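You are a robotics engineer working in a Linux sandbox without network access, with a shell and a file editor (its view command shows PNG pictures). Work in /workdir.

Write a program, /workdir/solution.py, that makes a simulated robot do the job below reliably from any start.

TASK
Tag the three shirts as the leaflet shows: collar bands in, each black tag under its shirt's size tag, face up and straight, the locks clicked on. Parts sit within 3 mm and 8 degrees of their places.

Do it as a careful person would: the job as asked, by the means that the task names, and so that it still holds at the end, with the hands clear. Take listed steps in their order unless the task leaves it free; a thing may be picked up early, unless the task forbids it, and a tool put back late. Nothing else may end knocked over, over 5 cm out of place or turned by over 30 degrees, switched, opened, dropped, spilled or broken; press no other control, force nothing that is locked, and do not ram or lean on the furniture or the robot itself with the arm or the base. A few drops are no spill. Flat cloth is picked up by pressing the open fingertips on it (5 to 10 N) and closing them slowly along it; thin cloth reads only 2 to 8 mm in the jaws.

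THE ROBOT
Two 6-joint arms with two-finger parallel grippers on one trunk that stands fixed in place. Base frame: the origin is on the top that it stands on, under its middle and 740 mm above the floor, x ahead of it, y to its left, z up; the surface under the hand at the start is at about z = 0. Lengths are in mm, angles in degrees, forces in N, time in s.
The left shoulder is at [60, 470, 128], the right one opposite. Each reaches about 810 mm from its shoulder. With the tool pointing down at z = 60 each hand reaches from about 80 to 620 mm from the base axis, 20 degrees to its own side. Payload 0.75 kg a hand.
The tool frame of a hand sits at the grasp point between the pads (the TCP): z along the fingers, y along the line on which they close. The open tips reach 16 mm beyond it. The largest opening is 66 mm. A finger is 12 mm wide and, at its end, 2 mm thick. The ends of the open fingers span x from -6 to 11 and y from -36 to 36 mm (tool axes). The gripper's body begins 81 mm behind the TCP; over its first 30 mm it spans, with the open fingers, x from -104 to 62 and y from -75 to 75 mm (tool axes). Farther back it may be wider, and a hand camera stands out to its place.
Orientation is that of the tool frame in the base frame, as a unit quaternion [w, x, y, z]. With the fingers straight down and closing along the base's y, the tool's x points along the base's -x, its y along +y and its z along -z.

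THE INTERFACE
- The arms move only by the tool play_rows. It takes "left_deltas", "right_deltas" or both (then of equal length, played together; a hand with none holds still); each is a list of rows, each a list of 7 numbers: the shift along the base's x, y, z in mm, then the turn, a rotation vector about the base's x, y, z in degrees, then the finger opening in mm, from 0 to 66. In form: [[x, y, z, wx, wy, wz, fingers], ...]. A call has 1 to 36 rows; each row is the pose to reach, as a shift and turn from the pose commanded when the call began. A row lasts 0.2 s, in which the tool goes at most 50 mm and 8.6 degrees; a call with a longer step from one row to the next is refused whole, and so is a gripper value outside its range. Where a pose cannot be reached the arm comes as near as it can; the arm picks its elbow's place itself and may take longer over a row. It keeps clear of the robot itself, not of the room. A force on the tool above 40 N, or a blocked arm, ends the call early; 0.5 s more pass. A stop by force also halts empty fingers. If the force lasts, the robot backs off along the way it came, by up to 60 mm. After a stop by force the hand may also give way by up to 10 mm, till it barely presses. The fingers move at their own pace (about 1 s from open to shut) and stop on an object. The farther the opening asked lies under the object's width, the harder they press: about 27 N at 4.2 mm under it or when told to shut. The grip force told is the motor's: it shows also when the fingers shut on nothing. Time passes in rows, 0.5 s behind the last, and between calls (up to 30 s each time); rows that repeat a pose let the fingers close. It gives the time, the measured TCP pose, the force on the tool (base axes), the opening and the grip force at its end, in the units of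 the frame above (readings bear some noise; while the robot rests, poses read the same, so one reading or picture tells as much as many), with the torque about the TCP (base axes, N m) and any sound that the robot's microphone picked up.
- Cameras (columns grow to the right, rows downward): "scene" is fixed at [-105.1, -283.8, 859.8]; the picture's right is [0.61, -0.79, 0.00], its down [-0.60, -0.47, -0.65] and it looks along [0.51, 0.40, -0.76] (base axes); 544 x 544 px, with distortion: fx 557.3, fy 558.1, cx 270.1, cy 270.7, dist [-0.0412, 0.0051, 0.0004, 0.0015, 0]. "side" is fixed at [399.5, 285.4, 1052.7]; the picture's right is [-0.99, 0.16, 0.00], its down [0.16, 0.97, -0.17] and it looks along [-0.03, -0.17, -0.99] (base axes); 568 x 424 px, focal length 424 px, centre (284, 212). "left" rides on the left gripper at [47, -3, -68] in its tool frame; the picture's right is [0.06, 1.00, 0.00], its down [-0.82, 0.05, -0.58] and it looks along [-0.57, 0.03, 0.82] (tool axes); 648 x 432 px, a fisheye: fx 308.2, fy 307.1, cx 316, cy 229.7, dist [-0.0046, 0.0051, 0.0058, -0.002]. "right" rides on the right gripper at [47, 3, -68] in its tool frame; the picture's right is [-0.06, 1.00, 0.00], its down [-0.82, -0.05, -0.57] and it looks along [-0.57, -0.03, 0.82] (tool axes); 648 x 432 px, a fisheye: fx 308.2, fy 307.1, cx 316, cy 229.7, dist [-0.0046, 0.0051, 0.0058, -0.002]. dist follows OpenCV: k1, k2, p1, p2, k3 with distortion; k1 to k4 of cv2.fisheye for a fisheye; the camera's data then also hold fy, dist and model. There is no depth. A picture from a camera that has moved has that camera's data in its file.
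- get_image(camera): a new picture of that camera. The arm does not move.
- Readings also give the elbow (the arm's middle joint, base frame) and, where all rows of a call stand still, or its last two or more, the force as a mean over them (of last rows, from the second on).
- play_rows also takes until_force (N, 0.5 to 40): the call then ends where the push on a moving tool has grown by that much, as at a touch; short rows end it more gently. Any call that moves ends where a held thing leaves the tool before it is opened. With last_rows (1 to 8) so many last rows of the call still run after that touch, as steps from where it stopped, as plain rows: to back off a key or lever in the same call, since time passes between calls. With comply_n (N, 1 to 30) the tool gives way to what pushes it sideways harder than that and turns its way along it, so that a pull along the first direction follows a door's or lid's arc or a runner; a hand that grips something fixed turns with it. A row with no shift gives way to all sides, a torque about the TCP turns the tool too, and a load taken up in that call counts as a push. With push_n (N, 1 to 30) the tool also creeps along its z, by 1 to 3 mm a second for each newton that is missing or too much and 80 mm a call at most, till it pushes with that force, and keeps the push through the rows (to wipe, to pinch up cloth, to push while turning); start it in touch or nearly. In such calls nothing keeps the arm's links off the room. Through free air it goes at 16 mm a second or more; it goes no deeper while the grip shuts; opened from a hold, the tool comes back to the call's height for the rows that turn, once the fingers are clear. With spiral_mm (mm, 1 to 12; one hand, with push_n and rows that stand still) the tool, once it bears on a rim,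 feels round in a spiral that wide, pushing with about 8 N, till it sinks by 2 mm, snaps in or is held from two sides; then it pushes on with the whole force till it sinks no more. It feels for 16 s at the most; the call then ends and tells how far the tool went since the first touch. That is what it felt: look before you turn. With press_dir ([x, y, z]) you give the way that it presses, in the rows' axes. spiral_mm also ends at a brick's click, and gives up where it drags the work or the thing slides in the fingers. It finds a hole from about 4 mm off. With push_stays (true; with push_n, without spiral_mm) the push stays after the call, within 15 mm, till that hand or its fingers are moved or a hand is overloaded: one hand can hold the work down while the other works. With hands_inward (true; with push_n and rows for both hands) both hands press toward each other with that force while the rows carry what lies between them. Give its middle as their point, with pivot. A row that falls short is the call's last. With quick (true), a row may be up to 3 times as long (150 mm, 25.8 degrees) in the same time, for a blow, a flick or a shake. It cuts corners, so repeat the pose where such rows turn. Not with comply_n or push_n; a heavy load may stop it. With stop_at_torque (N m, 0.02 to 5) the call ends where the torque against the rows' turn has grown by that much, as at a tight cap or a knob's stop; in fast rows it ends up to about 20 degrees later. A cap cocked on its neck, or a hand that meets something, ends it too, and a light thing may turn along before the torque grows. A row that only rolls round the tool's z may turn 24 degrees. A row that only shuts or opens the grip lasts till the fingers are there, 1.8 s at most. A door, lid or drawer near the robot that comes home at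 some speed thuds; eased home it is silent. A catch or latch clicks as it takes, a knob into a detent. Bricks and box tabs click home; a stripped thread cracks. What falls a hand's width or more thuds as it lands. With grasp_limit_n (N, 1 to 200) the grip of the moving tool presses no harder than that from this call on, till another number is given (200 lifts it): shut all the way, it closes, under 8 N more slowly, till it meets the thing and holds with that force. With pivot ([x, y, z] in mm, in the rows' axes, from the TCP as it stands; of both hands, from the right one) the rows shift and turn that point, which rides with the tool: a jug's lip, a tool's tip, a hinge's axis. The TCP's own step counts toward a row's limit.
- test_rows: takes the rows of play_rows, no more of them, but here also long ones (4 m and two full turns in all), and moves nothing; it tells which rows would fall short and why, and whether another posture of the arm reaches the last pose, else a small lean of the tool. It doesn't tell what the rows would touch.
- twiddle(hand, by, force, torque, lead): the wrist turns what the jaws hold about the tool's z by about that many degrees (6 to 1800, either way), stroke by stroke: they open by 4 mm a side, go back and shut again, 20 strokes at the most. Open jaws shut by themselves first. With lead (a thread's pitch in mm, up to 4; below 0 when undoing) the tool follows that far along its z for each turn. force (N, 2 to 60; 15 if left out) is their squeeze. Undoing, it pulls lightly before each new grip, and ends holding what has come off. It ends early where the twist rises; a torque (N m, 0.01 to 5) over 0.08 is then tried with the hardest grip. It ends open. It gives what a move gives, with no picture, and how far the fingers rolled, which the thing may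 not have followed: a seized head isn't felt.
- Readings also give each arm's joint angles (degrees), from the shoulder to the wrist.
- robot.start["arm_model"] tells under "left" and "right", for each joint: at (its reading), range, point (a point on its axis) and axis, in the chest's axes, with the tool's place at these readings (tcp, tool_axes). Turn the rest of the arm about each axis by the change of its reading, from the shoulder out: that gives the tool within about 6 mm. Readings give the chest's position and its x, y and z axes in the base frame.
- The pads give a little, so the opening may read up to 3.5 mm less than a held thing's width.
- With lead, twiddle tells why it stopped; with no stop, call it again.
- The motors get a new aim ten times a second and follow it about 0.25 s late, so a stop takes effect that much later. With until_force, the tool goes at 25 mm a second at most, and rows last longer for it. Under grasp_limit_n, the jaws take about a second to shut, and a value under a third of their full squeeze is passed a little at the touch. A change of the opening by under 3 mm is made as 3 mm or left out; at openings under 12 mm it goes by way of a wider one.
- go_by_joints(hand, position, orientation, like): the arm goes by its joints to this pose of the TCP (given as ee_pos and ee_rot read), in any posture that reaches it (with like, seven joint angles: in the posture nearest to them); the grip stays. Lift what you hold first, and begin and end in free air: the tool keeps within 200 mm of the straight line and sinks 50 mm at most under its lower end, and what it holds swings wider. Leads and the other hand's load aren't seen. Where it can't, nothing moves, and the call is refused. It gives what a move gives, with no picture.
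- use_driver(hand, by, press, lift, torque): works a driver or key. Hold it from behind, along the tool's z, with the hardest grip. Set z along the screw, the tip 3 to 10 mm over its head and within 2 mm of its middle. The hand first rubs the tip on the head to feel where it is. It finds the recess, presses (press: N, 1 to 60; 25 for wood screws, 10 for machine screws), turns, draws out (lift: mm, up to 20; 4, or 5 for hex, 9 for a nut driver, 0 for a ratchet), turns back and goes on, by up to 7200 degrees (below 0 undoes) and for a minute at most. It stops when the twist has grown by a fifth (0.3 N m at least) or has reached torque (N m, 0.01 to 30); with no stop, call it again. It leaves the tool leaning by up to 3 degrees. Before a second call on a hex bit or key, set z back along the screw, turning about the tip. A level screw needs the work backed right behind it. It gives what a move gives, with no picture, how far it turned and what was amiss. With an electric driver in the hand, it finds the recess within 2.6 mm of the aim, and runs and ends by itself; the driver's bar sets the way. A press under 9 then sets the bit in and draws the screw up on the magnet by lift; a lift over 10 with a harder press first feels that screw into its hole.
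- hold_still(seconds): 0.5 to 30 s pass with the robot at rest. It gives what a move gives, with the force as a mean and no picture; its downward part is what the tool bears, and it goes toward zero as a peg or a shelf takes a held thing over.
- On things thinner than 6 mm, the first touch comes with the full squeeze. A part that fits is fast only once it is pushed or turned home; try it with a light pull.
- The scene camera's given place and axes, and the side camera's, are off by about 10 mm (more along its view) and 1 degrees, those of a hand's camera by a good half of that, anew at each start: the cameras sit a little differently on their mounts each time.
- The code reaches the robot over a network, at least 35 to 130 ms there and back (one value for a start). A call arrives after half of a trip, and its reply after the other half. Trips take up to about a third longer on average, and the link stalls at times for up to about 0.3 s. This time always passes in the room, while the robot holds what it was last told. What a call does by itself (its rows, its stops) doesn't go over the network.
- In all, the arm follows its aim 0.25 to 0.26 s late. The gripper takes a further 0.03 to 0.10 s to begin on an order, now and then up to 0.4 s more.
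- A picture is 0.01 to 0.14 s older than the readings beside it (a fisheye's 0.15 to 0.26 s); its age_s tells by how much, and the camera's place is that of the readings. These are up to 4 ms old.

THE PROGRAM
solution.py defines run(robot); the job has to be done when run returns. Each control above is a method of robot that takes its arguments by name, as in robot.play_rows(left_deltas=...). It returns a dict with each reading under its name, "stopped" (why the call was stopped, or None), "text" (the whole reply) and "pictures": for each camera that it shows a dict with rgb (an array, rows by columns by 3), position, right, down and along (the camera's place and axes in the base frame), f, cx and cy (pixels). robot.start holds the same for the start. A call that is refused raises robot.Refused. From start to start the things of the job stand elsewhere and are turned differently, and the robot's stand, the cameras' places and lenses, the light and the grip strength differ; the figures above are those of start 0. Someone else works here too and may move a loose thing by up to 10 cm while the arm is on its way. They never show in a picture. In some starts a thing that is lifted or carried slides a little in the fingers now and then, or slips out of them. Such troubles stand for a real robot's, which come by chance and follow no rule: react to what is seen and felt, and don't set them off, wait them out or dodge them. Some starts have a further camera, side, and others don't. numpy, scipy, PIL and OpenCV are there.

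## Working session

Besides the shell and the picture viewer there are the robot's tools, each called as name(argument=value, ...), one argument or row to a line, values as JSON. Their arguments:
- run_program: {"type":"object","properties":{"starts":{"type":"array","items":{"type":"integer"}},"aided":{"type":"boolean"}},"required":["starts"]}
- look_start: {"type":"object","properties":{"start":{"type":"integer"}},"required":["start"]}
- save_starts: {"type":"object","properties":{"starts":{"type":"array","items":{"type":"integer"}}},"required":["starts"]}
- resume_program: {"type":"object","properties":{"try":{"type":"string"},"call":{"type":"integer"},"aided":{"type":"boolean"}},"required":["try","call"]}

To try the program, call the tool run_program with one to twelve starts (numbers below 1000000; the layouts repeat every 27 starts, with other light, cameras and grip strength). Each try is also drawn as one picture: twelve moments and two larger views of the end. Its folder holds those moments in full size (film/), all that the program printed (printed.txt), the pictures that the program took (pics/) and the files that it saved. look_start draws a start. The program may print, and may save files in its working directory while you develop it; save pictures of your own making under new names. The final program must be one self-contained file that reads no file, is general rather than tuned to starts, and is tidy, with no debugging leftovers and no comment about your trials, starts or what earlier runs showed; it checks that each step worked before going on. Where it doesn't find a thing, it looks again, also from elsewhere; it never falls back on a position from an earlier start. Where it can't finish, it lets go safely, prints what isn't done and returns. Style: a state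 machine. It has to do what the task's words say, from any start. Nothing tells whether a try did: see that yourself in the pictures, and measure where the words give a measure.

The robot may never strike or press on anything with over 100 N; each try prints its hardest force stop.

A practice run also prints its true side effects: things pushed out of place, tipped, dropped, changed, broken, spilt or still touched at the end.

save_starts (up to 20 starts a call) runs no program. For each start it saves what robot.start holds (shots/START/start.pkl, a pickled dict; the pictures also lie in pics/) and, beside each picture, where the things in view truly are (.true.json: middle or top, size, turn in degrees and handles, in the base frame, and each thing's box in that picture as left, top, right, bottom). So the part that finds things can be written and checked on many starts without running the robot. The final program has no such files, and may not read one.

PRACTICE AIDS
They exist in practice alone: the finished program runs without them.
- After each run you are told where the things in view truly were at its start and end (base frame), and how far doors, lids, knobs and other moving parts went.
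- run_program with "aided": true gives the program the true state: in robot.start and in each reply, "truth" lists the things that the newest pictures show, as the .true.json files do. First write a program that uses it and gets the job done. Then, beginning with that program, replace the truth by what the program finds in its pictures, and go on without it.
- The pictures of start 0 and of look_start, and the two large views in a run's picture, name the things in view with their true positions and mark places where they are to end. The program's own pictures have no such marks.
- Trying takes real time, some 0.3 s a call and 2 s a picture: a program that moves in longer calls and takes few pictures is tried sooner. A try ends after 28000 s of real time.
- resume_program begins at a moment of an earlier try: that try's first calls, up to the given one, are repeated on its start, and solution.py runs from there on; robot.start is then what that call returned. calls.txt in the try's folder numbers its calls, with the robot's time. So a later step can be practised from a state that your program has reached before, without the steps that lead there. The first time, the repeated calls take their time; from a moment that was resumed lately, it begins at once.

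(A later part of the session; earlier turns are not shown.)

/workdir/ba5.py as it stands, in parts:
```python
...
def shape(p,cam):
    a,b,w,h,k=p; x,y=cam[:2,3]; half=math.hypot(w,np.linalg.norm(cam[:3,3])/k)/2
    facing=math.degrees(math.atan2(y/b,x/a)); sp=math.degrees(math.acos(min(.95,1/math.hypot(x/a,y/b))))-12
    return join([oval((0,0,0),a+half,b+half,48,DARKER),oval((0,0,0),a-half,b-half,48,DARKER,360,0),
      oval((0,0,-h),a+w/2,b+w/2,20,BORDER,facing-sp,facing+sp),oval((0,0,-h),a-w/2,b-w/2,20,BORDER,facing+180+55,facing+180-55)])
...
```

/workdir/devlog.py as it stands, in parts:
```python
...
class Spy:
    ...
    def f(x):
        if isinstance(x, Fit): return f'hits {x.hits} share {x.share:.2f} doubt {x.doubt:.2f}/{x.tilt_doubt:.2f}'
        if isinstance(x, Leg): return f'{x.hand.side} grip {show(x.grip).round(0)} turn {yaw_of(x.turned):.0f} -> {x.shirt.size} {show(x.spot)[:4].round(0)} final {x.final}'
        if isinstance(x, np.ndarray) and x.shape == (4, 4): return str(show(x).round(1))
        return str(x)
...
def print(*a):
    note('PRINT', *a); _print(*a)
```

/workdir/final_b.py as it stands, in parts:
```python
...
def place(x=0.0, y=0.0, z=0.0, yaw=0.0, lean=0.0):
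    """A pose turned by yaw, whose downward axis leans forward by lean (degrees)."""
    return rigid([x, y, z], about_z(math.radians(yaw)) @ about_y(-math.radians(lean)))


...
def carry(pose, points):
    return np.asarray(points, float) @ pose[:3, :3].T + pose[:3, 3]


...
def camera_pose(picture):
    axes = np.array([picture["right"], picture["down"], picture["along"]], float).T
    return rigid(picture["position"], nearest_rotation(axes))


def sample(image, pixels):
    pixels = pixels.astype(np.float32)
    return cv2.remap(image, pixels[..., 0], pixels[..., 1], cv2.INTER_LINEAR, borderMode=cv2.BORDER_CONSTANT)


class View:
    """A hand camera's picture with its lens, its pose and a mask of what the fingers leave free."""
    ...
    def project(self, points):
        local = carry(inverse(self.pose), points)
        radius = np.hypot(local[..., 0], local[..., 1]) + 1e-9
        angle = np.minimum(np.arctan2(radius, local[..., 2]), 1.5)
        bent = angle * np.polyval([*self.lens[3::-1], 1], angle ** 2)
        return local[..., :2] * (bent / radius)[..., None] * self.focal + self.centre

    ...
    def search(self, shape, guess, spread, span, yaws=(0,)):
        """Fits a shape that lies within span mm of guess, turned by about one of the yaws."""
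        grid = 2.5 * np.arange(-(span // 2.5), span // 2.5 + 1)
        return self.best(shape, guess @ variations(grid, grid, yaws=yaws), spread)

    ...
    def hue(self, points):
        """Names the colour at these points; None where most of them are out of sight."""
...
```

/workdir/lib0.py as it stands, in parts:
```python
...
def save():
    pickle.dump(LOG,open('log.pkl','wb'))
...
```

```bash
cd /workdir && sed -n 1200,1640p solution.py
```

```text
            for view, fit in sorted(sightings, key=lambda sighting: -sighting[1].hits * sighting[1].share / sighting[1].doubt ** 0.1):
                if (kind in self.missing() and fit.has(*kind.plainly) and view.shows(kind.shape, fit.pose)
                        and all(apart(fit.pose, part.pose) > min(kind.width, part.kind.width) for part in self.parts)):
                    part = Part(kind, fit.pose)
                    part.seen(view, fit)
                    part.pose = at_height(levelled(fit.pose), kind.rest)
                    self.parts.append(part)
                    self.rack += [carry(part.pose, block) for block in kind.stands]

    def find(self, part, picture):
        """Whether this picture shows the part, wherever and however it lies; if so, notes its pose and the shirts' anew."""
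        kind, view, middle, fits = part.kind, self.hand.view(picture), place(part.kind.middle), []
        guesses = (part.print.sightings(view) if part.print
                   else [pose for height in kind.heights for pose in view.sweep(kind.shape, height, kind.yaws, 10)])
        for guess in guesses:
            fit = view.best(kind.shape, guess @ middle @ kind.tilts @ inverse(middle), kind.askew)
            if (fit.has(*kind.found_plainly) and view.shows(kind.shape, fit.pose)
                    and tilt_of(fit.pose) < 50 and -8 < fit.pose[2, 3] < 80 and apart(fit.pose, view.pose) < 220
                    and (not part.print or part.print.likeness(view, fit.pose) > 0.5)
                    and all(apart(fit.pose, pose) > (7 if part.print else 20) for other, pose in self.others(part) if other is kind)):
                fits.append(fit)
        if not fits:
            return False
        fit = max(fits, key=lambda fit: fit.hits * fit.share)
        self.spot_shirts(picture, (kind, fit.pose))
        part.pose, part.astray = self.hand.pose @ inverse(view.hand) @ fit.pose, True
        for shirt in self.shirts.values():
            shirt.disturbed |= shirt.bears(part.middle)
        return True

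    # ---- planning

    def missing(self):
        """The kinds of which fewer parts have been seen than are still needed."""
        needed = collections.Counter(kind for step in STEPS for kind in step.values())
        needed.subtract(kind for kind, _ in self.others(None))
        return list(+needed)

    def legs(self, part, pose, relief, shirt, spot, final):
        """The ways in which one hand can take the part from this pose to this spot on the shirt, deep and easy grips first."""
        kind = part.kind
        for most, leeway, hand, grip in itertools.product((1.5, part.slack), (14, 6, 0), self.hands.values(), kind.grips):
            ends = [spot @ place(yaw=yaw) for yaw in kind.turns if abs(wrap(yaw + yaw_of(grip))) < 70]
            end = next((end for end in ends if hand.reaches(shirt.pose @ end @ grip, 14)), None)
            for yaw in kind.turns if end is not None else ():
                start = pose @ place(yaw=yaw) @ grip
                if abs(yaw_of(start)) < 80 and relief.lift(kind, start) <= most and hand.reaches(start, leeway):
                    yield Leg(hand, grip, place(yaw=yaw), shirt, end, final)

    def stopovers(self, kind):
        """The spots on the shirts where such a part can be put down for a while, those between the arms first."""
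        return sorted(((host, spot) for host in self.shirts.values() for spot in kind.stopovers),
                      key=lambda stop: abs((stop[0].pose @ stop[1])[1, 3]))

    def route(self, part, shirt):
        """The legs that bring the part to its seat on this shirt, by a stopover if no hand reaches both."""
        kind, relief = part.kind, self.relief(part)
        direct = next(self.legs(part, part.pose, relief, shirt, kind.seat, True), None)
        if direct:
            return [direct]
        for host, spot in self.stopovers(kind)[:4]:
            last = next(self.legs(part, host.pose @ spot, relief, shirt, kind.seat, True), None)
            first = last and next(self.legs(part, part.pose, relief, host, spot, False), None)
            if first:
                return [first, last]
        return None

    # ---- moving

    def holds(self):
        return self.held is not None and self.part.kind.gaps[0] < self.hand.gap < self.part.kind.gaps[1]

    def hanging(self):
        """How far the held part reaches below the fingertips."""
        pose = self.hand.pose
        return max(0.0, pose[2, 3] - carry(pose @ self.held, np.vstack(self.part.kind.hulls))[:, 2].min())

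    def over(self, rise, back=0.0):
        """The hand's pose that puts the held part so far above its spot."""
        return self.leg.shirt.pose @ place(-back, 0, rise) @ self.leg.spot @ inverse(self.held)

    def divert(self):
        """Sends the held part to the first stopover within reach."""
        leg = self.leg
        for leg.shirt, leg.spot in self.stopovers(self.part.kind):
            leg.final = False
            if self.hand.leeway(self.over(15)) > 0:
                return

    def let_go(self):
        hand, kind = self.hand, self.part.kind
        self.part.pose, self.part.astray = hand.pose @ self.held, True
        hand.grip(kind.opening)
        self.held = None
        hand.move(shifted(hand.pose, z=kind.headroom + 15), 5)
        hand.grip(OPEN)

    def wipe(self, way, point, opening=26.0, push=10.0):
        """Slides the tag through these poses, with the fingertips pressed down at this point on it or beside it."""
        tag, touches = self.part, [place(*point, 0, lean) for lean in (10, 20, 0, 30, 40, -10)]
        choices = ((hand, touch) for leeway, hand, touch in itertools.product((8, 0), self.hands.values(), touches)
                   if all(hand.reaches(pose @ touch, leeway) for pose in (tag.pose, way[-1])))
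        hand, touch = next(choices, (None, None))
        if hand is None:
            raise Setback(f"the {tag.kind.name} is out of reach")
        self.use(hand).travel(hand.within_reach(shifted(tag.pose @ touch, z=35)))
        before = tag.pose
        self.see_part(6)
        hand.grip(opening)
        hand.settle(shifted(tag.pose @ touch, z=6), 1.0)
        hand.lower(7)
        touch = inverse(before) @ hand.pose
        hand.follow([hand.joints] * 2 + [hand.solve(pose @ touch) for pose in way], touching=True, push=push)
        tag.pose = hand.pose @ inverse(touch)
        hand.withdraw()
        hand.grip(OPEN)

    # ---- the states

    def prepare(self):
        """Looks around with both hands, calibrates them by what they saw, and notes all shirts and parts."""
        for hand in self.hands.values():
            hand.anchor(50)
        pictures = {}
        for side, lookouts in LOOKOUTS.items():
            hand = self.use(self.hands[side])
            hand.move(at_height(lookouts[0], 240))
            pictures[hand] = []
            for pose in lookouts:
                hand.move(pose)
                pictures[hand].append(hand.picture())
            fit = find_fingers(hand, pictures[hand])
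            if fit.has(60, 0.7):
                hand.mount = inverse(fit.pose) @ hand.mount
            for picture in pictures[hand]:
                self.spot_shirts(picture)
        self.spot_parts([hand.view(picture) for hand in pictures for picture in pictures[hand]])
        return self.choose

    def survey(self):
        """Looks around again, from other places than before, until all that is still needed has been seen."""
        self.surveys += 1
        ahead, aside = ((0, 0), (30, 60), (-30, -60), (50, -30), (-50, 30))[self.surveys % 5]
        for side, lookouts in LOOKOUTS.items():
            for pose in lookouts:
                hand = self.use(self.hands[side])
                hand.travel(hand.within_reach(shifted(pose, ahead, aside)))
                picture = hand.picture()
                self.spot_shirts(picture)
                if self.lost and self.lost.kind in self.missing() and self.find(self.lost, picture):
                    self.part = self.lost
                    self.parts.append(self.part)
                    return self.seek
                self.spot_parts([hand.view(picture)])
                if len(self.shirts) == len(SHIRTS) and not self.missing():
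                    return self.choose
        return self.choose

    def choose(self):
        """Picks the next carry of the first step that is not yet done on all shirts."""
        self.part = self.leg = None
        if len(self.shirts) < len(SHIRTS):
            raise Setback("not all shirts are in sight")
        for self.shirt in self.shirts.values():
            if self.shirt.disturbed and all(apart(part.middle, self.shirt.pose @ place(-37)) > 75 for part in self.parts):
                return self.review
        for step in STEPS:
            waiting = [shirt for shirt in self.shirts.values() if step[shirt.size] not in shirt.wears]
            if not waiting:
                continue
            routes, costs = {}, np.full((len(self.parts), len(waiting)), 1e6)
            for (i, part), (j, shirt) in itertools.product(enumerate(self.parts), enumerate(waiting)):
                route = part.kind is step[shirt.size] and self.route(part, shirt)
                if route:
                    routes[i, j], costs[i, j] = route, 1000 * len(route) + apart(part.pose, shirt.pose) ** 2 / 1000
            for i, part in enumerate(self.parts):
                if part.astray and isinstance(part.kind, Tag) and part.kind in step.values() and costs[i].min() == 1e6:
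                    self.part, self.origin = part, part.middle
                    return self.drag
            pairs = [pair for pair in zip(*linear_sum_assignment(costs)) if pair in routes]
            if not pairs:
                self.parts = [part for part in self.parts if part.kind not in step.values()]
                raise Setback(f"no {step[waiting[0].size].name} is in sight and in reach")
            pair = max(pairs, key=lambda pair: (self.parts[pair[0]].astray, len(routes[pair])))
            self.part, self.leg = self.parts[pair[0]], routes[pair][0]
            self.origin = self.part.middle
            return self.pick
        return self.leave

    def pick(self):
        part, kind, grip = self.part, self.part.kind, self.leg.turned @ self.leg.grip
        hand, above = self.use(self.leg.hand), place(z=kind.headroom - grip[2, 3])
        hand.grip(OPEN)
        hand.travel(hand.within_reach(shifted(part.pose @ above @ grip, z=45)))
        self.see_part(15)
        if not hand.reaches(part.pose @ grip, -1):
            return self.choose
        hand.move(part.pose @ above @ grip, 15)
        self.see_part(3)
        lift = self.relief(part).lift(kind, part.pose @ grip)
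        if lift > part.slack + 1:
            return self.choose
        hand.grip(kind.opening)
        hand.settle(part.pose @ place(z=lift) @ grip, 1.0, 5)
        if lift > 1.5:
            part.slack = 2.5
            hand.lower(2.5)
        self.held, hand.heard = inverse(hand.pose) @ part.pose @ self.leg.turned, ""
        hand.grip(0.0, LIGHT_PINCH if part.presses else kind.squeeze)
        if not self.holds():
            raise Setback(f"the fingers missed the {kind.name}")
        return self.tug if part.presses else self.lift

    def tug(self):
        """Pulls lightly on a lock that gave no click: the fingers slip off a fast one, a loose one is set on anew."""
        hand, lock = self.hand, self.part
        with contextlib.suppress(Setback):
            hand.move(shifted(hand.pose, z=20), 2, touching=True)
        lock.presses, lock.withstood = 0, not self.holds()
        lock.clicked = lock.withstood and (lock.clicked or hand.clicked)
        if lock.withstood:
            self.held = None
            hand.release()
            return self.seek
        hand.grip(0.0, LOCKS.squeeze)
        return self.lift

    def lift(self):
        self.hand.move(self.hand.within_reach(at_height(self.hand.pose, CRUISE + self.hanging())), 8)
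        self.see_held()
        return self.bring

    def bring(self):
        hand, leg, kind = self.hand, self.leg, self.part.kind
        if hand.leeway(self.over(15)) < 0:
            self.divert()
        self.shirt, back = leg.shirt, (leg.spot @ inverse(self.held))[0, 3] + 40
        hand.travel(hand.within_reach(self.over(42, back)), self.hanging())
        self.see_shirt(self.shirt, self.see_held())
        if not leg.final:
            return self.set_down
        return {BANDS: self.insert, LOCKS: self.cap}.get(kind, self.thread)

    def regrip(self):
        """Has the held part put down, to be taken anew."""
        self.hand.withdraw()
        self.divert()
        return self.set_down

    def set_down(self):
        """Puts the part down at a stopover."""
        self.hand.travel(self.over(14), self.hanging())
        self.hand.settle(self.over(9), 1.5)
        self.hand.move(self.over(self.part.kind.drop), 2)
        self.let_go()
        self.part.pose = self.leg.shirt.pose @ self.leg.spot
        return self.choose

    def insert(self):
        """Lowers the band into the collar."""
        hand = self.hand
        hand.move(hand.within_reach(self.over(40)))
        hand.move(self.over(15), 8)
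        self.see_shirt(self.shirt, self.see_held())
        hand.settle(self.over(13), 1.0)
        hand.move(self.over(5), 1.5)
        self.see_shirt(self.shirt, self.see_held(SEATED_BAND))
        hand.move(self.over(-0.5), 1.5)
        self.let_go()
        return self.check

    def thread(self):
        """Lowers the tag's hole over the pin, and lets go once the tag is seen below the pin's tip."""
        hand, tip = self.hand, PIN_HEIGHT - self.leg.spot[2, 3]
        for _ in range(3):
            hand.move(self.over(tip + 6), 8)
            self.see_shirt(self.shirt, self.see_held())
            hand.settle(self.over(tip + 3), 1.0)
            hand.move(self.over(tip - 4), 1.5)
            self.see_shirt(self.shirt, self.see_held())
            hole = inverse(self.shirt.pose) @ hand.pose @ self.held
            if hole[2, 3] < PIN_HEIGHT - 1.5:
                hand.move(self.over(tip - 6), 1.5)
                self.let_go()
                return self.check
        self.count(f"the {self.part.kind.name} does not go onto the pin")
        return self.regrip

    def cap(self):
        """Sets the lock over the pin, feeling for the hole, and lets it down as far as its catch."""
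        hand = self.hand

        def rise():
            return (hand.pose - self.over(0))[2, 3]

        for _ in range(3):
            hand.move(self.over(LOCK_ON_TIP + 7), 8)
            self.see_shirt(self.shirt, self.see_held())
            hand.settle(self.over(LOCK_ON_TIP + 3, -1), 0.7)
            hand.lower(rise() - 4)
            if hand.bear_down(self.over(0, -1), (3, 4, 5), lambda: rise() < LOCK_ON_TIP - 1.7):
                hand.move(self.over(1.5, -1), 1.5, touching=True)
                hand.bear_down(self.over(0, -1), (5,), lambda: hand.clicked)
                self.let_go()
                self.part.clicked = hand.clicked
                return self.check
        raise Setback("the lock does not go over the pin")

    def press(self):
        """Presses with both fingertips flat on the lock's top, which keeps it upright, harder and harder until it clicks."""
        hand, lock, tips = self.hand, self.part, self.shirt.pose @ LOCKS.seat
        lock.presses, lock.withstood = lock.presses + 1, False
        hand.grip(PRESS_GAP)
        hand.move(shifted(tips, z=14), 12)
        hand.settle(shifted(tips, z=5), 0.7)
        hand.heard = ""
        try:
            hand.lower(5)
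            hand.bear_down(hand.pose, (10, 16, 21, 25, 28, 31, 20, 12), lambda: hand.clicked)
            hand.release()
        finally:
            lock.clicked |= hand.clicked
        if not hand.clicked:
            self.count("no click came from the lock")
        return self.check

    def check(self):
        """Looks, with the hand clear, whether the part sits as it should."""
        shirt, part, kind = self.shirt, self.part, self.part.kind
        lookout = shirt.pose @ place(-45, (0, 18, -18)[self.setbacks % 3], 60, 0, 6)
        hand = self.hand_for(lookout, nearest=kind is LOCKS and not part.clicked)
        hand.travel(hand.within_reach(lookout))
        picture = hand.picture()
        view = hand.view(picture)
        view.hide_part(kind, shirt.pose @ kind.seat, 9)
        view.hide_part(kind, part.pose, 9)
        self.see_shirt(shirt, view)
        seat, view = shirt.pose @ kind.seat, hand.view(picture)
        if LOCKS in shirt.wears:
            view.hide_part(LOCKS, shirt.pose @ LOCKS.seat)
        guess = seat @ place(yaw=yaw_of(part.pose) - yaw_of(seat))
        fit = view.search(kind.seated_shape, guess, kind.seated, 0 if kind is LOCKS else 5)
        if not (part.clicked or view.confirms(kind.seated_shape, fit)):
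            raise Setback(f"the {kind.name} is not on shirt {shirt.size}")
        part.pose = fit.pose
        if not (part.clicked or kind.sits(inverse(seat) @ fit.pose)):
            self.count(f"the {kind.name} does not yet sit right on shirt {shirt.size}")
            return self.straighten if isinstance(kind, Tag) and shirt.has_caught(part) else self.choose
        if kind is LOCKS and not kind.is_home(part, inverse(seat) @ fit.pose):
            return self.press if part.presses < 2 else self.choose
        self.parts.remove(part)
        shirt.wears[kind], shirt.disturbed = part, kind is LOCKS
        self.setbacks = self.states = 0
        return self.choose

    def review(self):
        """Has the uppermost tag of a shirt checked again, which may have been turned since it was put on."""
        shirt, shirt.disturbed = self.shirt, False
        for kind in (SIZE_TAGS[shirt.size], BLACK_TAGS):
            if kind in shirt.wears:
                self.part = shirt.wears.pop(kind)
                self.parts.append(self.part)
                return self.check
        return self.choose

    def straighten(self):
        """Turns a tag that hangs askew on its pin: a black tag by its face, a size tag by its edge, so that the black one stays."""
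        kind, pose = self.part.kind, self.part.pose
        askew = wrap(yaw_of(pose) - yaw_of(self.shirt.pose))
        side = math.copysign(1, askew)

        def way(lead):
            return [pose @ place(yaw=-yaw) for yaw in np.linspace(0, askew + side * lead, 4 + round(abs(askew) / 3))]

        if kind is BLACK_TAGS:
            self.wipe(way(2), (kind.middle - 20, 0, 0))
        else:
            self.wipe(way(5), (kind.middle - 20, -side * (TAG_WIDTH / 2 + 7), -kind.seat[2, 3]), opening=0.0, push=2.0)
        self.part.pose = pose @ place(yaw=-askew)
        return self.check

    def drag(self):
        """Slides a tag that lies too flat to be gripped toward an edge."""
        tag, relief = self.part, self.relief(self.part, gripping=False)
        askew = wrap(yaw_of(tag.pose) - yaw_of(self.shirt.pose), 180)
        turns = [tag.middle @ place(yaw=-yaw) @ place(-tag.kind.middle) for yaw in np.linspace(0, askew, 2 + round(abs(askew) / 3))]
        for last, pose in enumerate(turns):
            way = relief.way_to_edge(tag.kind, pose)
            if way:
                self.count(f"the {tag.kind.name} lies too flat to be gripped")
                self.wipe((turns[:last + 1] + way)[:19], (tag.kind.middle, 0, 0))
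                return self.seek
        raise Setback(f"the {tag.kind.name} can neither be gripped nor slid")

    def seek(self):
        """Looks for the part from above: where it was lost, around there, and back along the way it came."""
        part = self.part
        spots = part.middle[:3, 3] + lattice((0, 70, -70, 140), (0, 70, -70, 140, -140)) + 12 * (self.setbacks % 3 - 1)
        spots = sorted(spots, key=lambda spot: 2 * apart(place(*spot), part.middle) + apart(place(*spot), self.origin))
        for x, y, _ in spots[:10]:
            lookout = place(np.clip(x - 20, 190, 460), y, 105, 0, np.interp(x, (150, 250, 350, 500), (-25, -5, -5, 10)))
            hand = self.hand_for(lookout)
            if hand.reaches(hand.within_reach(lookout), -2):
                hand.travel(hand.within_reach(lookout))
                if self.find(part, hand.picture()):
                    self.shirt = next((shirt for shirt in self.shirts.values() if shirt.has_caught(part)), None)
                    return self.check if self.shirt else self.choose
        self.lost = part
        self.parts.remove(part)
        raise Setback(f"the {part.kind.name} is lost")

    def recover(self):
        """Gets the hand clear after a setback; carries on with a part that it still holds, else looks for it."""
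        hand, part = self.hand, self.part
        if self.held is not None and part.kind is LOCKS:
            part.clicked = hand.clicked
        if self.holds() and not part.clicked:
            hand.withdraw()
            self.spot_shirts(hand.picture(), (part.kind, hand.pose @ self.held))
            return self.bring if self.setbacks % 3 else self.regrip
        if self.held is not None:
            part.pose, self.held = hand.pose @ self.held, None
        hand.release()
        if part and part.clicked:
            self.spot_shirts(hand.picture())
            self.shirt = min(self.shirts.values(), key=lambda shirt: apart(shirt.pose, part.pose))
            return self.check
        return self.seek if part in self.parts else self.survey

    def leave(self):
        """Puts down what is still held, and takes both hands out of the way."""
        if self.holds() and not self.part.clicked:
            self.regrip()
            self.set_down()
        for hand in self.hands.values():
            hand.release()
            hand.travel(PARK[hand.side])


def run(robot):
    Job(robot).run()
```

View /workdir/runs/058_start307/film.png

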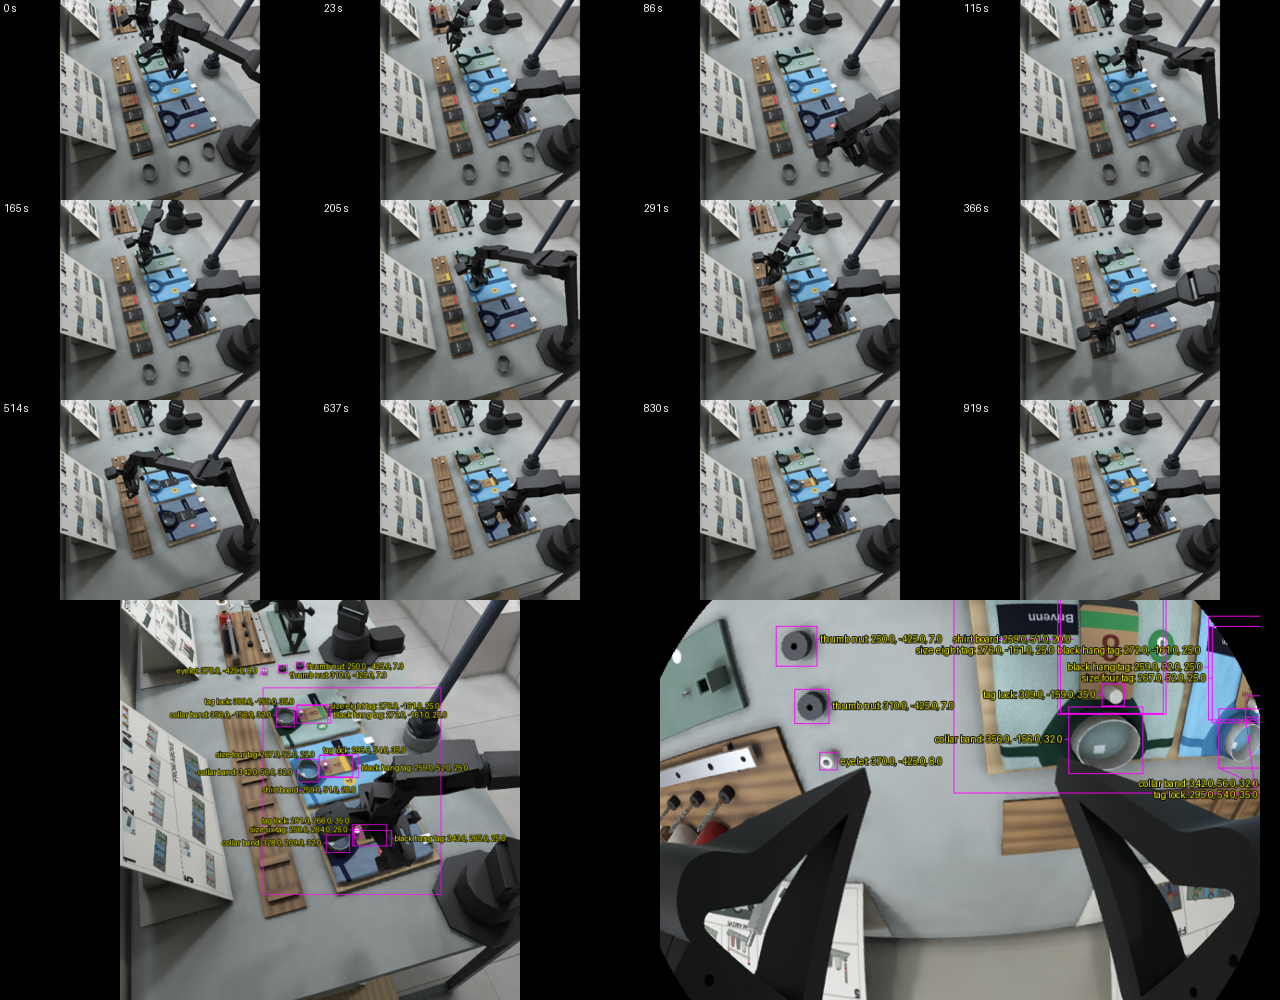

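```bash
cd /workdir && ls runs/058_start307/film && python3 - <<'EOF'
import glob, numpy as np, math
from PIL import Image
fs=sorted(glob.glob('/workdir/runs/058_start307/film/*.png'))
ims=[np.asarray(Image.open(f).convert('RGB')) for f in fs]
print(ims[0].shape)
a,b,c=ims[0],ims[5],ims[-1]
def ov(p,q):
    g=lambda i:i.mean(2)
    return np.uint8(np.stack([g(p),g(q),g(q)],-1))
Image.fromarray(np.hstack([ov(a,b),ov(a,c)])).save('/workdir/cmp307.png')
yaw=math.radians(-86.2+90); ex=np.array([math.cos(yaw),math.sin(yaw)])
print('black tag against its own lock:', np.linalg.norm(np.array([243,265])-(np.array([281,266])-37*ex)))
EOF
cmp solution.py runs/058_start307/solution.py && echo "solution.py is the file that ran"; grep -c "no click" runs/058_start*/printed.txt runs/056_start*/printed.txt | awk -F: '{s+=$2} END {print "no-click prints:", s}'; grep -n -E "open\(|np\.load|pickle|truth|imwrite|\.save\(" solution.py; cat runs/056_start*/printed.txt runs/058_start*/printed.txt | cut -c1-60 | sort | uniq -c
```

```text
00_0s.png
01_23s.png
02_86s.png
03_115s.png
04_165s.png
05_205s.png
06_291s.png
07_366s.png
08_514s.png
09_637s.png
10_830s.png
11_919s.png
(400, 640, 3)
black tag against its own lock: 1.8105254853647823
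solution.py is the file that ran
no-click prints: 0
      1 Setback: no black tag is in sight and in reach
      1 Setback: no lock is in sight and in reach
      3 Setback: the black tag is not where it was
      3 Setback: the collar band is not where it was
      1 Setback: the left arm was stopped: stopped in row 10 (left h
      1 Setback: the left arm was stopped: stopped in row 12 (left h
      1 Setback: the left arm was stopped: stopped in row 9 (left ha
      1 Setback: the lock is not where it was
      1 Setback: the right arm was stopped: stopped in row 10 (right
     24 Shirt 4 is tagged.
     24 Shirt 6 is tagged.
     24 Shirt 8 is tagged.
```

View /workdir/cmp307.png

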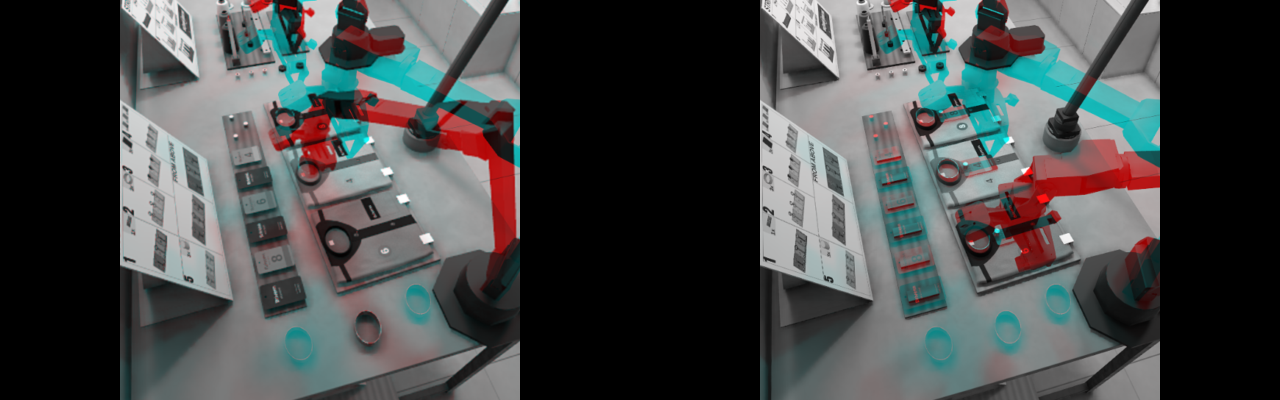

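```bash
cd /workdir && sed -n 100,215p runs/058_start307/calls.txt | cut -c1-110; ls runs/058_start307/pics | grep png | sed -n 1,90p | tr '\n' ' '
```

```text
100 227.6 s play_rows
101 227.7 s get_image
102 230.5 s play_rows
103 230.6 s get_image
104 232.4 s play_rows
105 235.2 s play_rows
106 237.4 s play_rows
107 239.6 s play_rows
108 241.8 s play_rows
109 245.4 s play_rows
110 245.5 s get_image
111 248.9 s play_rows
112 249.0 s get_image
113 251.7 s play_rows
114 254.3 s play_rows
115 254.4 s get_image
116 256.7 s play_rows
117 259.9 s play_rows
118 259.9 s get_image
119 262.8 s play_rows
120 264.2 s play_rows
121 267.4 s play_rows
122 269.2 s play_rows
123 271.8 s play_rows
124 271.9 s get_image
125 275.6 s play_rows
126 279.8 s play_rows
127 279.9 s get_image
128 283.0 s play_rows
129 283.1 s get_image
130 286.0 s play_rows
131 288.0 s play_rows
132 291.4 s play_rows
133 291.5 s get_image
134 295.1 s play_rows
135 295.2 s get_image
136 298.2 s play_rows
137 298.3 s get_image
138 300.9 s play_rows
139 303.9 s play_rows
140 304.0 s get_image
141 306.4 s play_rows
142 307.8 s play_rows
143 310.8 s play_rows
144 313.4 s play_rows
145 313.5 s get_image
146 316.7 s play_rows
147 319.9 s play_rows
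148 320.0 s get_image
149 322.9 s play_rows
150 323.0 s get_image
151 326.2 s play_rows
152 328.6 s play_rows
153 328.7 s get_image
154 333.2 s play_rows
155 333.2 s get_image
156 336.2 s play_rows
157 336.3 s get_image
158 339.5 s play_rows
159 342.0 s play_rows
160 342.1 s get_image
161 346.6 s play_rows
162 346.7 s get_image
163 349.5 s play_rows
164 349.5 s get_image
165 352.8 s play_rows
166 355.2 s play_rows
167 355.3 s get_image
168 360.2 s play_rows
169 360.3 s get_image
170 363.2 s play_rows
171 363.3 s get_image
172 366.0 s play_rows
173 368.5 s play_rows
174 371.9 s play_rows
175 372.0 s get_image
176 375.7 s play_rows
177 375.8 s get_image
178 378.4 s play_rows
179 378.5 s get_image
180 380.8 s play_rows
181 383.8 s play_rows
182 383.9 s get_image
183 386.4 s play_rows
184 387.8 s play_rows
185 390.8 s play_rows
186 393.2 s play_rows
187 393.2 s get_image
188 396.9 s play_rows
189 397.0 s get_image
190 399.9 s play_rows
191 400.0 s get_image
192 402.7 s play_rows
193 404.7 s play_rows
194 408.1 s play_rows
195 408.2 s get_image
196 411.8 s play_rows
197 411.9 s get_image
198 414.8 s play_rows
199 414.9 s get_image
200 417.1 s play_rows
201 420.3 s play_rows
202 420.4 s get_image
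203 422.7 s play_rows
204 424.1 s play_rows
205 427.1 s play_rows
206 429.5 s play_rows
207 429.6 s get_image
208 433.8 s play_rows
209 433.9 s get_image
210 436.8 s play_rows
211 436.9 s get_image
212 439.6 s play_rows
213 441.6 s play_rows
214 445.0 s play_rows
215 445.1 s get_image
000_left.png 000_right.png 000_scene.png 000_side.png 008_right.png 010_right.png 013_right.png 015_right.png 018_right.png 024_left.png 026_left.png 029_left.png 031_left.png 034_left.png 036_left.png 039_left.png 043_left.png 047_left.png 053_left.png 056_left.png 069_right.png 072_right.png 078_right.png 080_right.png 084_right.png 088_right.png 096_right.png 099_left.png 102_left.png 108_left.png 110_left.png 114_left.png 117_left.png 124_left.png 126_left.png 129_left.png 137_left.png 139_left.png 142_left.png 146_left.png 152_left.png 156_right.png 158_right.png 163_right.png 165_right.png 167_right.png 170_right.png 176_right.png 179_left.png 181_left.png 185_left.png 187_left.png 189_left.png 192_left.png 195_left.png 197_left.png 200_left.png 202_left.png 204_left.png 209_left.png 211_left.png 213_left.png 216_left.png 222_left.png 224_left.png 226_left.png 231_left.png 233_left.png 235_left.png 238_left.png 243_left.png 246_left.png 248_left.png 252_left.png 254_left.png 265_right.png 267_right.png 272_right.png 274_right.png 276_right.png 279_right.png 284_right.png 288_left.png 290_left.png 294_left.png 296_left.png 298_left.png 301_left.png 307_left.png 310_right.png 
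```

```bash
cd /workdir && cat > look307.py <<'EOF'
import glob, json, os, numpy as np, cv2
from PIL import Image
import final_b as S
d='runs/058_start307'
calls=[l.split() for l in open(d+'/calls.txt') if 'get_image' in l]
pics=[p for p in sorted(glob.glob(d+'/pics/*.png')) if not os.path.basename(p).startswith('000')]
print(len(calls),len(pics))
sel=[(c,p) for c,p in zip(calls,pics) if 124<=int(c[0])<=170]
tiles=[]
for c,p in sel:
    im=np.array(Image.open(p).convert('RGB').resize((324,216)))
    cv2.putText(im,f'{c[0]} {os.path.basename(p)}',(4,14),0,0.45,(255,255,0),1)
    tiles.append(im)
while len(tiles)%4: tiles.append(tiles[0]*0)
Image.fromarray(np.vstack([np.hstack(tiles[i:i+4]) for i in range(0,len(tiles),4)])).save('sheet307.png')
EOF
python3 look307.py
```

```text
120 120
```

View /workdir/sheet307.png

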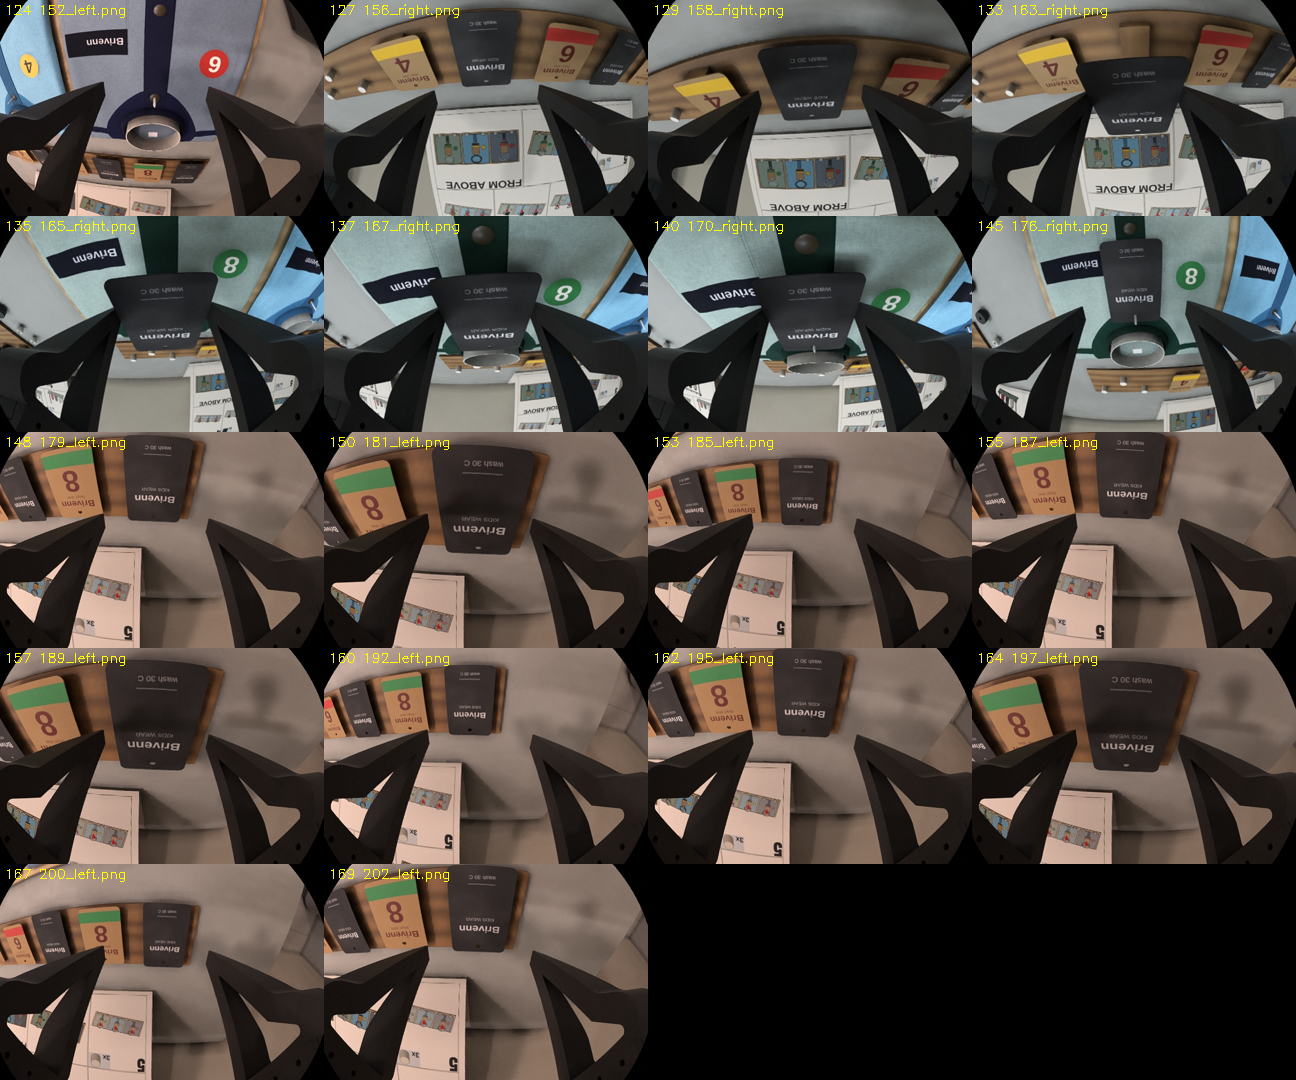

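```bash
cd /workdir && cat runs/058_start307/pics/181_left.json; cat > hue307.py <<'EOF'
import json, numpy as np
from PIL import Image
import final_b as S
d='runs/058_start307/pics/'
for n in ('179','181','187','189','195','197','202','204'):
    pic=json.load(open(d+n+'_left.json')); pic['rgb']=np.array(Image.open(d+n+'_left.png').convert('RGB'))
    v=S.View(pic,S.camera_pose(pic))
    k=S.BLACK_TAGS
    fit=v.search(k.shape,S.place(473+37,354,14.5,1),(5,5,5,15,15,15),25,(-6,0,6))
    out=[]
    for pts,h in k.shape.marks:
        px=v.project(S.carry(fit.pose,pts))[None]; c=np.median(S.sample(v.image,px)[0],axis=0)+1
        out.append((v.hue(S.carry(fit.pose,pts)),(c/c.sum()).round(3).tolist(),int(c.sum())))
    print(n,fit.hits,round(fit.share,2),[(a,[round(x,3) for x in b],c) for a,b,c in out])
EOF
python3 hue307.py; ls src; cat mk.sh fin.sh; ls runs | wc -l; ls shots | wc -l
```

```text
{"position": [406.3, 348.3, 93.7], "right": [-0.0972, 0.9947, -0.0308], "down": [0.6238, 0.085, 0.7769], "along": [0.7755, 0.0563, -0.6289], "f": 308.2, "cx": 316.0, "cy": 229.7, "fy": 307.1, "dist": [-0.0046, 0.0051, 0.0058, -0.002], "model": "fisheye", "age_s": 0.216}179 80 0.98 [('black', [0.376, 0.318, 0.306], 155), ('black', [0.38, 0.319, 0.301], 134), ('black', [0.38, 0.317, 0.303], 142), ('black', [0.38, 0.32, 0.299], 119)]
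181 81 0.99 [('black', [0.377, 0.319, 0.304], 134), ('black', [0.381, 0.316, 0.303], 108), ('black', [0.378, 0.321, 0.301], 124), ('kraft', [0.386, 0.319, 0.295], 101)]
187 69 0.99 [('black', [0.376, 0.319, 0.305], 150), ('black', [0.38, 0.317, 0.303], 131), ('black', [0.377, 0.318, 0.304], 137), ('black', [0.381, 0.32, 0.298], 114)]
189 79 0.96 [('black', [0.378, 0.318, 0.304], 137), ('black', [0.381, 0.32, 0.299], 112), ('black', [0.376, 0.323, 0.301], 126), ('kraft', [0.386, 0.319, 0.296], 103)]
195 74 0.97 [('black', [0.378, 0.318, 0.304], 149), ('black', [0.378, 0.319, 0.303], 127), ('black', [0.376, 0.32, 0.304], 137), ('black', [0.382, 0.318, 0.3], 114)]
197 81 0.99 [('black', [0.379, 0.319, 0.302], 130), ('black', [0.384, 0.32, 0.296], 104), ('black', [0.38, 0.318, 0.302], 120), ('kraft', [0.386, 0.319, 0.295], 99)]
202 76 0.99 [('black', [0.376, 0.32, 0.304], 151), ('black', [0.379, 0.32, 0.301], 129), ('black', [0.378, 0.318, 0.303], 139), ('black', [0.383, 0.319, 0.297], 116)]
204 78 0.95 [('black', [0.379, 0.317, 0.303], 141), ('black', [0.384, 0.317, 0.299], 114), ('black', [0.38, 0.32, 0.3], 131), ('black', [0.382, 0.318, 0.3], 108)]
a_base.py
b_arm.py
c_view.py
d_calib.py
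e_parts.py
f_job.py
#!/bin/bash
# mk.sh [script]  -> development build
cd /workdir; cat src/*.py $1 devlog.py > solution.py; python3 -m py_compile solution.py
#!/bin/bash
# final build: no notes, no logging
cd /workdir; cat src/*.py | grep -v '^ *note(' > solution.py; python3 -m py_compile solution.py
166
40
```

```bash
cd /workdir && ls; cat devlog.py; ls -d runs/0[3-5]* | tr '\n' ' '; python3 - <<'EOF'
import glob, numpy as np
from PIL import Image
rows=[]
for r in ('058_start313','058_start315','056_start298','058_start316','058_start308'):
    fs=sorted(glob.glob(f'/workdir/runs/{r}/film/*.png')); print(r,[f.split('/')[-1] for f in fs])
    ims=[np.asarray(Image.open(f).convert('RGB')).mean(2)[:,120:520] for f in fs]
    idx=(2,3,4,5) if r[-3:] in ('313','315','298') else (7,8,9,10)
    rows.append(np.hstack([np.uint8(np.stack([ims[0],ims[i],ims[i]],-1)) for i in idx]))
Image.fromarray(np.vstack(rows[:3])).save('/workdir/cmp_a.png')
Image.fromarray(np.vstack(rows[3:])).save('/workdir/cmp_b.png')
EOF
```

```text
__pycache__
ba1.py
ba2.py
ba3.py
ba4.py
ba5.py
ba6.py
cam.py
cmp307.png
devlog.py
e.py
e1.py
e10.py
e11.py
e12.py
e13.py
e14.py
e15.py
e16.py
e17.py
e18.py
e19.py
e2.py
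e20.py
e21.py
e22.py
e23.py
e3.py
e4.py
e5.py
e6.py
e7.py
e8.py
e9.py
ed.py
edge.py
elib.py
f1.pkl
f2.pkl
falls.py
fin.sh
final_a.py
final_b.py
fing.pkl
fing.py
fnd.py
fr.py
hue307.py
judge.py
kcal.py
kin.py
lib0.py
lo.py
lockm.py
locks.py
look307.py
marg.py
meas.py
mk.sh
mont.py
off.py
off7.py
pics
plan.py
plan7.py
pr.sh
r047.txt
r056.txt
r058.txt
runs
salvage.py
sheet.py
sheet307.png
shots
skip.py
slips.py
snaps.py
sol_022.py
sol_ctx7a.py
solution.py
src
src_ctx2
src_ctx3
src_ctx5
src_ctx7
src_ctx8
st.py
start0
stiff.py
t.py
tagba.py
tr.py
v


# ================================================================ development only
import pickle, traceback, time as _time
np.set_printoptions(precision=2, suppress=True, linewidth=170)
DEV = dict(calls=[], views=[], fits=[], notes=[])
def show(p): return np.r_[p[:3,3],yaw_of(p),np.degrees(p[0,2]),np.degrees(p[1,2])]
def _strip(r):
    r = dict(r)
    if r.get('pictures'):
        r['pictures'] = {k: {a: b for a, b in v.items() if a != 'rgb'} for k, v in r['pictures'].items()}
    return r
class Spy:
    def __init__(s, robot): s._r = robot; s.start = robot.start; s.Refused = robot.Refused; DEV['start'] = _strip(robot.start)
    def __getattr__(s, name):
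        f = getattr(s._r, name)
        def g(**kw):
            if len(DEV['calls']) > 1500: raise SystemError('too many calls')
            cut = False
            if name == 'play_rows' and DEV.get('countdown') is not None:
                key = next(k for k in kw if k.endswith('_deltas')); rows = kw[key]; n = DEV['countdown']
                if rows[-1][6] > 1: DEV['countdown'] = None
                elif n >= len(rows): DEV['countdown'] -= len(rows)
                else:
                    rows = (rows + rows[-1:] * 4)[:n + 4]
                    kw = dict(kw); kw[key] = [r if i < n else r[:6] + [66.0] for i, r in enumerate(rows)]; cut = True; DEV['countdown'] = None
            r = f(**kw)
            if cut: r = dict(r, stopped='HARNESS: the held thing left the tool'); r[key[:-7] + '_finger_gap'] = 0.0
            DEV['calls'].append((name, kw, _strip(r)))
            if name == 'get_image':
                for p in r['pictures'].values(): p['call'] = len(DEV['calls'])
                DEV['truth'] = r.get('truth')
            return r
        return g
_vi = View.__init__
def _vinit(s, picture, pose, hand=None, gap=OPEN):
    _vi(s, picture, pose, hand, gap); s.id = len(DEV['views'])
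    DEV['views'].append(dict(pic={a: b for a, b in picture.items() if a != 'rgb'}, pose=pose, hand=hand, gap=gap, hidden=[]))
View.__init__ = _vinit
_fi = Fit.__init__
def _finit(s, pose, hit, in_sight, covariance):
    _fi(s, pose, hit, in_sight, covariance); s.hit, s.in_sight = hit, in_sight; s.tilt_doubt = math.degrees(math.sqrt(max(np.diag(covariance)[:2])))
Fit.__init__ = _finit
_vh = View.hide
def _vhide(s, points, rim=5):
    _vh(s, points, rim)
    if hasattr(s, 'id'): DEV['views'][s.id]['hidden'].append((np.array(points), rim))
View.hide = _vhide
def _name(shape):
    for k, v in globals().items():
        if v is shape and k.isupper(): return k
        if isinstance(v, dict) and k.isupper() and k != 'DEV':
            for a, b in v.items():
                if b is shape: return f'{k}[{a!r}]'
_depth = [0]
def _wrapfit(fn):
    def g(s, shape, guess, *a, **k):
        _depth[0] += 1
        try: f = fn(s, shape, guess, *a, **k)
        finally: _depth[0] -= 1
        if not _depth[0] and f is not None and hasattr(s, 'id'):
            DEV['fits'].append(dict(view=s.id, shape=_name(shape), guess=guess if guess.ndim == 2 else guess[len(guess) // 2], args=a, kw=k, fn=fn.__name__, pose=f.pose, hit=f.hit, in_sight=f.in_sight, hits=f.hits, share=f.share, doubt=f.doubt, tilt_doubt=f.tilt_doubt))
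        return f
    return g
View.fit = _wrapfit(View.fit); View.search = _wrapfit(View.search); View.best = _wrapfit(View.best)
def things(robot, name):
    return sorted([t for t in robot.start['truth'] if name in t['name']], key=lambda t: -t['centre'][1])
def now(name): return [(t['name'], t['centre'], t['yaw'], t['tilt']) for t in DEV.get('truth') or [] if name in t['name']]
_run = run
def run(robot):
    try: _run(Spy(robot))
    except Exception: print(traceback.format_exc()[-1000:])
    finally:
        pickle.dump(DEV, open('log.pkl', 'wb')); open('notes.txt', 'w').write('\n'.join(DEV['notes']) + '\n')
def note(what, *a):
    def f(x):
        if isinstance(x, Fit): return f'hits {x.hits} share {x.share:.2f} doubt {x.doubt:.2f}/{x.tilt_doubt:.2f}'
        if isinstance(x, Leg): return f'{x.hand.side} grip {show(x.grip).round(0)} turn {yaw_of(x.turned):.0f} -> {x.shirt.size} {show(x.spot)[:4].round(0)} final {x.final}'
        if isinstance(x, np.ndarray) and x.shape == (4, 4): return str(show(x).round(1))
        return str(x)
    a = list(a)
    if what == 'gap' and 'TROUBLE' in globals(): DEV['countdown'] = TROUBLE(a[1])
    if len(a) == 3 and isinstance(a[1], Fit): a[2] = inverse(a[2]) @ a[1].pose
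    if what == 'check':
        names = dict(collar='band', black='black', size='size', lock='lock'); p = DEV['fits'][-1]['pose']
        a += [[t[1:] for t in now(names[a[0].split()[0]]) if math.dist(t[1][:2], p[:2, 3]) < 60]]
    DEV['notes'].append(' '.join([f'c{len(DEV["calls"])} v{len(DEV["views"])-1}', what, *map(f, a)]))
_print = print
def print(*a):
    note('PRINT', *a); _print(*a)
runs/030_start8 runs/031_start10 runs/031_start7 runs/031_start8 runs/032_start10 runs/032_start7 runs/032_start8 runs/033_start13 runs/033_start14 runs/033_start15 runs/033_start16 runs/033_start17 runs/033_start18 runs/033_start19 runs/033_start20 runs/034_start15 runs/035_start15 runs/036_start15 runs/037_start15 runs/038_start13 runs/038_start21 runs/038_start22 runs/038_start23 runs/038_start24 runs/038_start25 runs/038_start26 runs/038_start3 runs/039_start21 runs/039_start22 runs/039_start24 runs/039_start3 runs/040_start1 runs/040_start14 runs/040_start5 runs/041_start103 runs/041_start108 runs/041_start114 runs/041_start116 runs/041_start119 runs/041_start125 runs/041_start128 runs/041_start130 runs/042_start119 runs/042_start137 runs/042_start139 runs/042_start142 runs/042_start144 runs/042_start145 runs/042_start147 runs/042_start148 runs/043_start0 runs/043_start12 runs/043_start16 runs/043_start18 runs/043_start26 runs/043_start7 runs/044_start0 runs/044_start13 runs/044_start23 runs/044_start26 runs/044_start9 runs/045_start15 runs/045_start19 runs/046_start15 runs/046_start19 runs/046_start20 runs/047_start200 runs/047_start201 runs/047_start202 runs/047_start203 runs/047_start204 runs/047_start205 runs/047_start206 runs/047_start207 runs/047_start208 runs/047_start209 runs/047_start210 runs/047_start211 runs/048_start211 runs/049_start211 runs/050_start211 runs/051_start211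 runs/052_start211 runs/053_start211 runs/054_start10 runs/054_start108 runs/054_start144 runs/054_start147 runs/054_start211 runs/054_start7 runs/054_start8 runs/055_start10 runs/055_start147 runs/055_start2 runs/055_start211 runs/056_start293 runs/056_start294 runs/056_start295 runs/056_start296 runs/056_start297 runs/056_start298 runs/056_start299 runs/056_start300 runs/056_start301 runs/056_start302 runs/056_start303 runs/056_start304 runs/057_start207 runs/057_start302 runs/058_start305 runs/058_start306 runs/058_start307 runs/058_start308 runs/058_start309 runs/058_start310 runs/058_start311 runs/058_start312 runs/058_start313 runs/058_start314 runs/058_start315 runs/058_start316 058_start313 ['00_0s.png', '01_39s.png', '02_88s.png', '03_133s.png', '04_192s.png', '05_243s.png', '06_339s.png', '07_423s.png', '08_580s.png', '09_795s.png', '10_886s.png', '11_1026s.png']
058_start315 ['00_0s.png', '01_38s.png', '02_86s.png', '03_131s.png', '04_163s.png', '05_228s.png', '06_286s.png', '07_398s.png', '08_498s.png', '09_689s.png', '10_805s.png', '11_919s.png']
056_start298 ['00_0s.png', '01_24s.png', '02_84s.png', '03_113s.png', '04_163s.png', '05_212s.png', '06_298s.png', '07_375s.png', '08_518s.png', '09_644s.png', '10_841s.png', '11_920s.png']
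058_start316 ['00_0s.png', '01_36s.png', '02_85s.png', '03_122s.png', '04_154s.png', '05_222s.png', '06_275s.png', '07_389s.png', '08_486s.png', '09_671s.png', '10_790s.png', '11_924s.png']
058_start308 ['00_0s.png', '01_23s.png', '02_87s.png', '03_116s.png', '04_147s.png', '05_213s.png', '06_269s.png', '07_374s.png', '08_470s.png', '09_585s.png', '10_803s.png', '11_874s.png']
```

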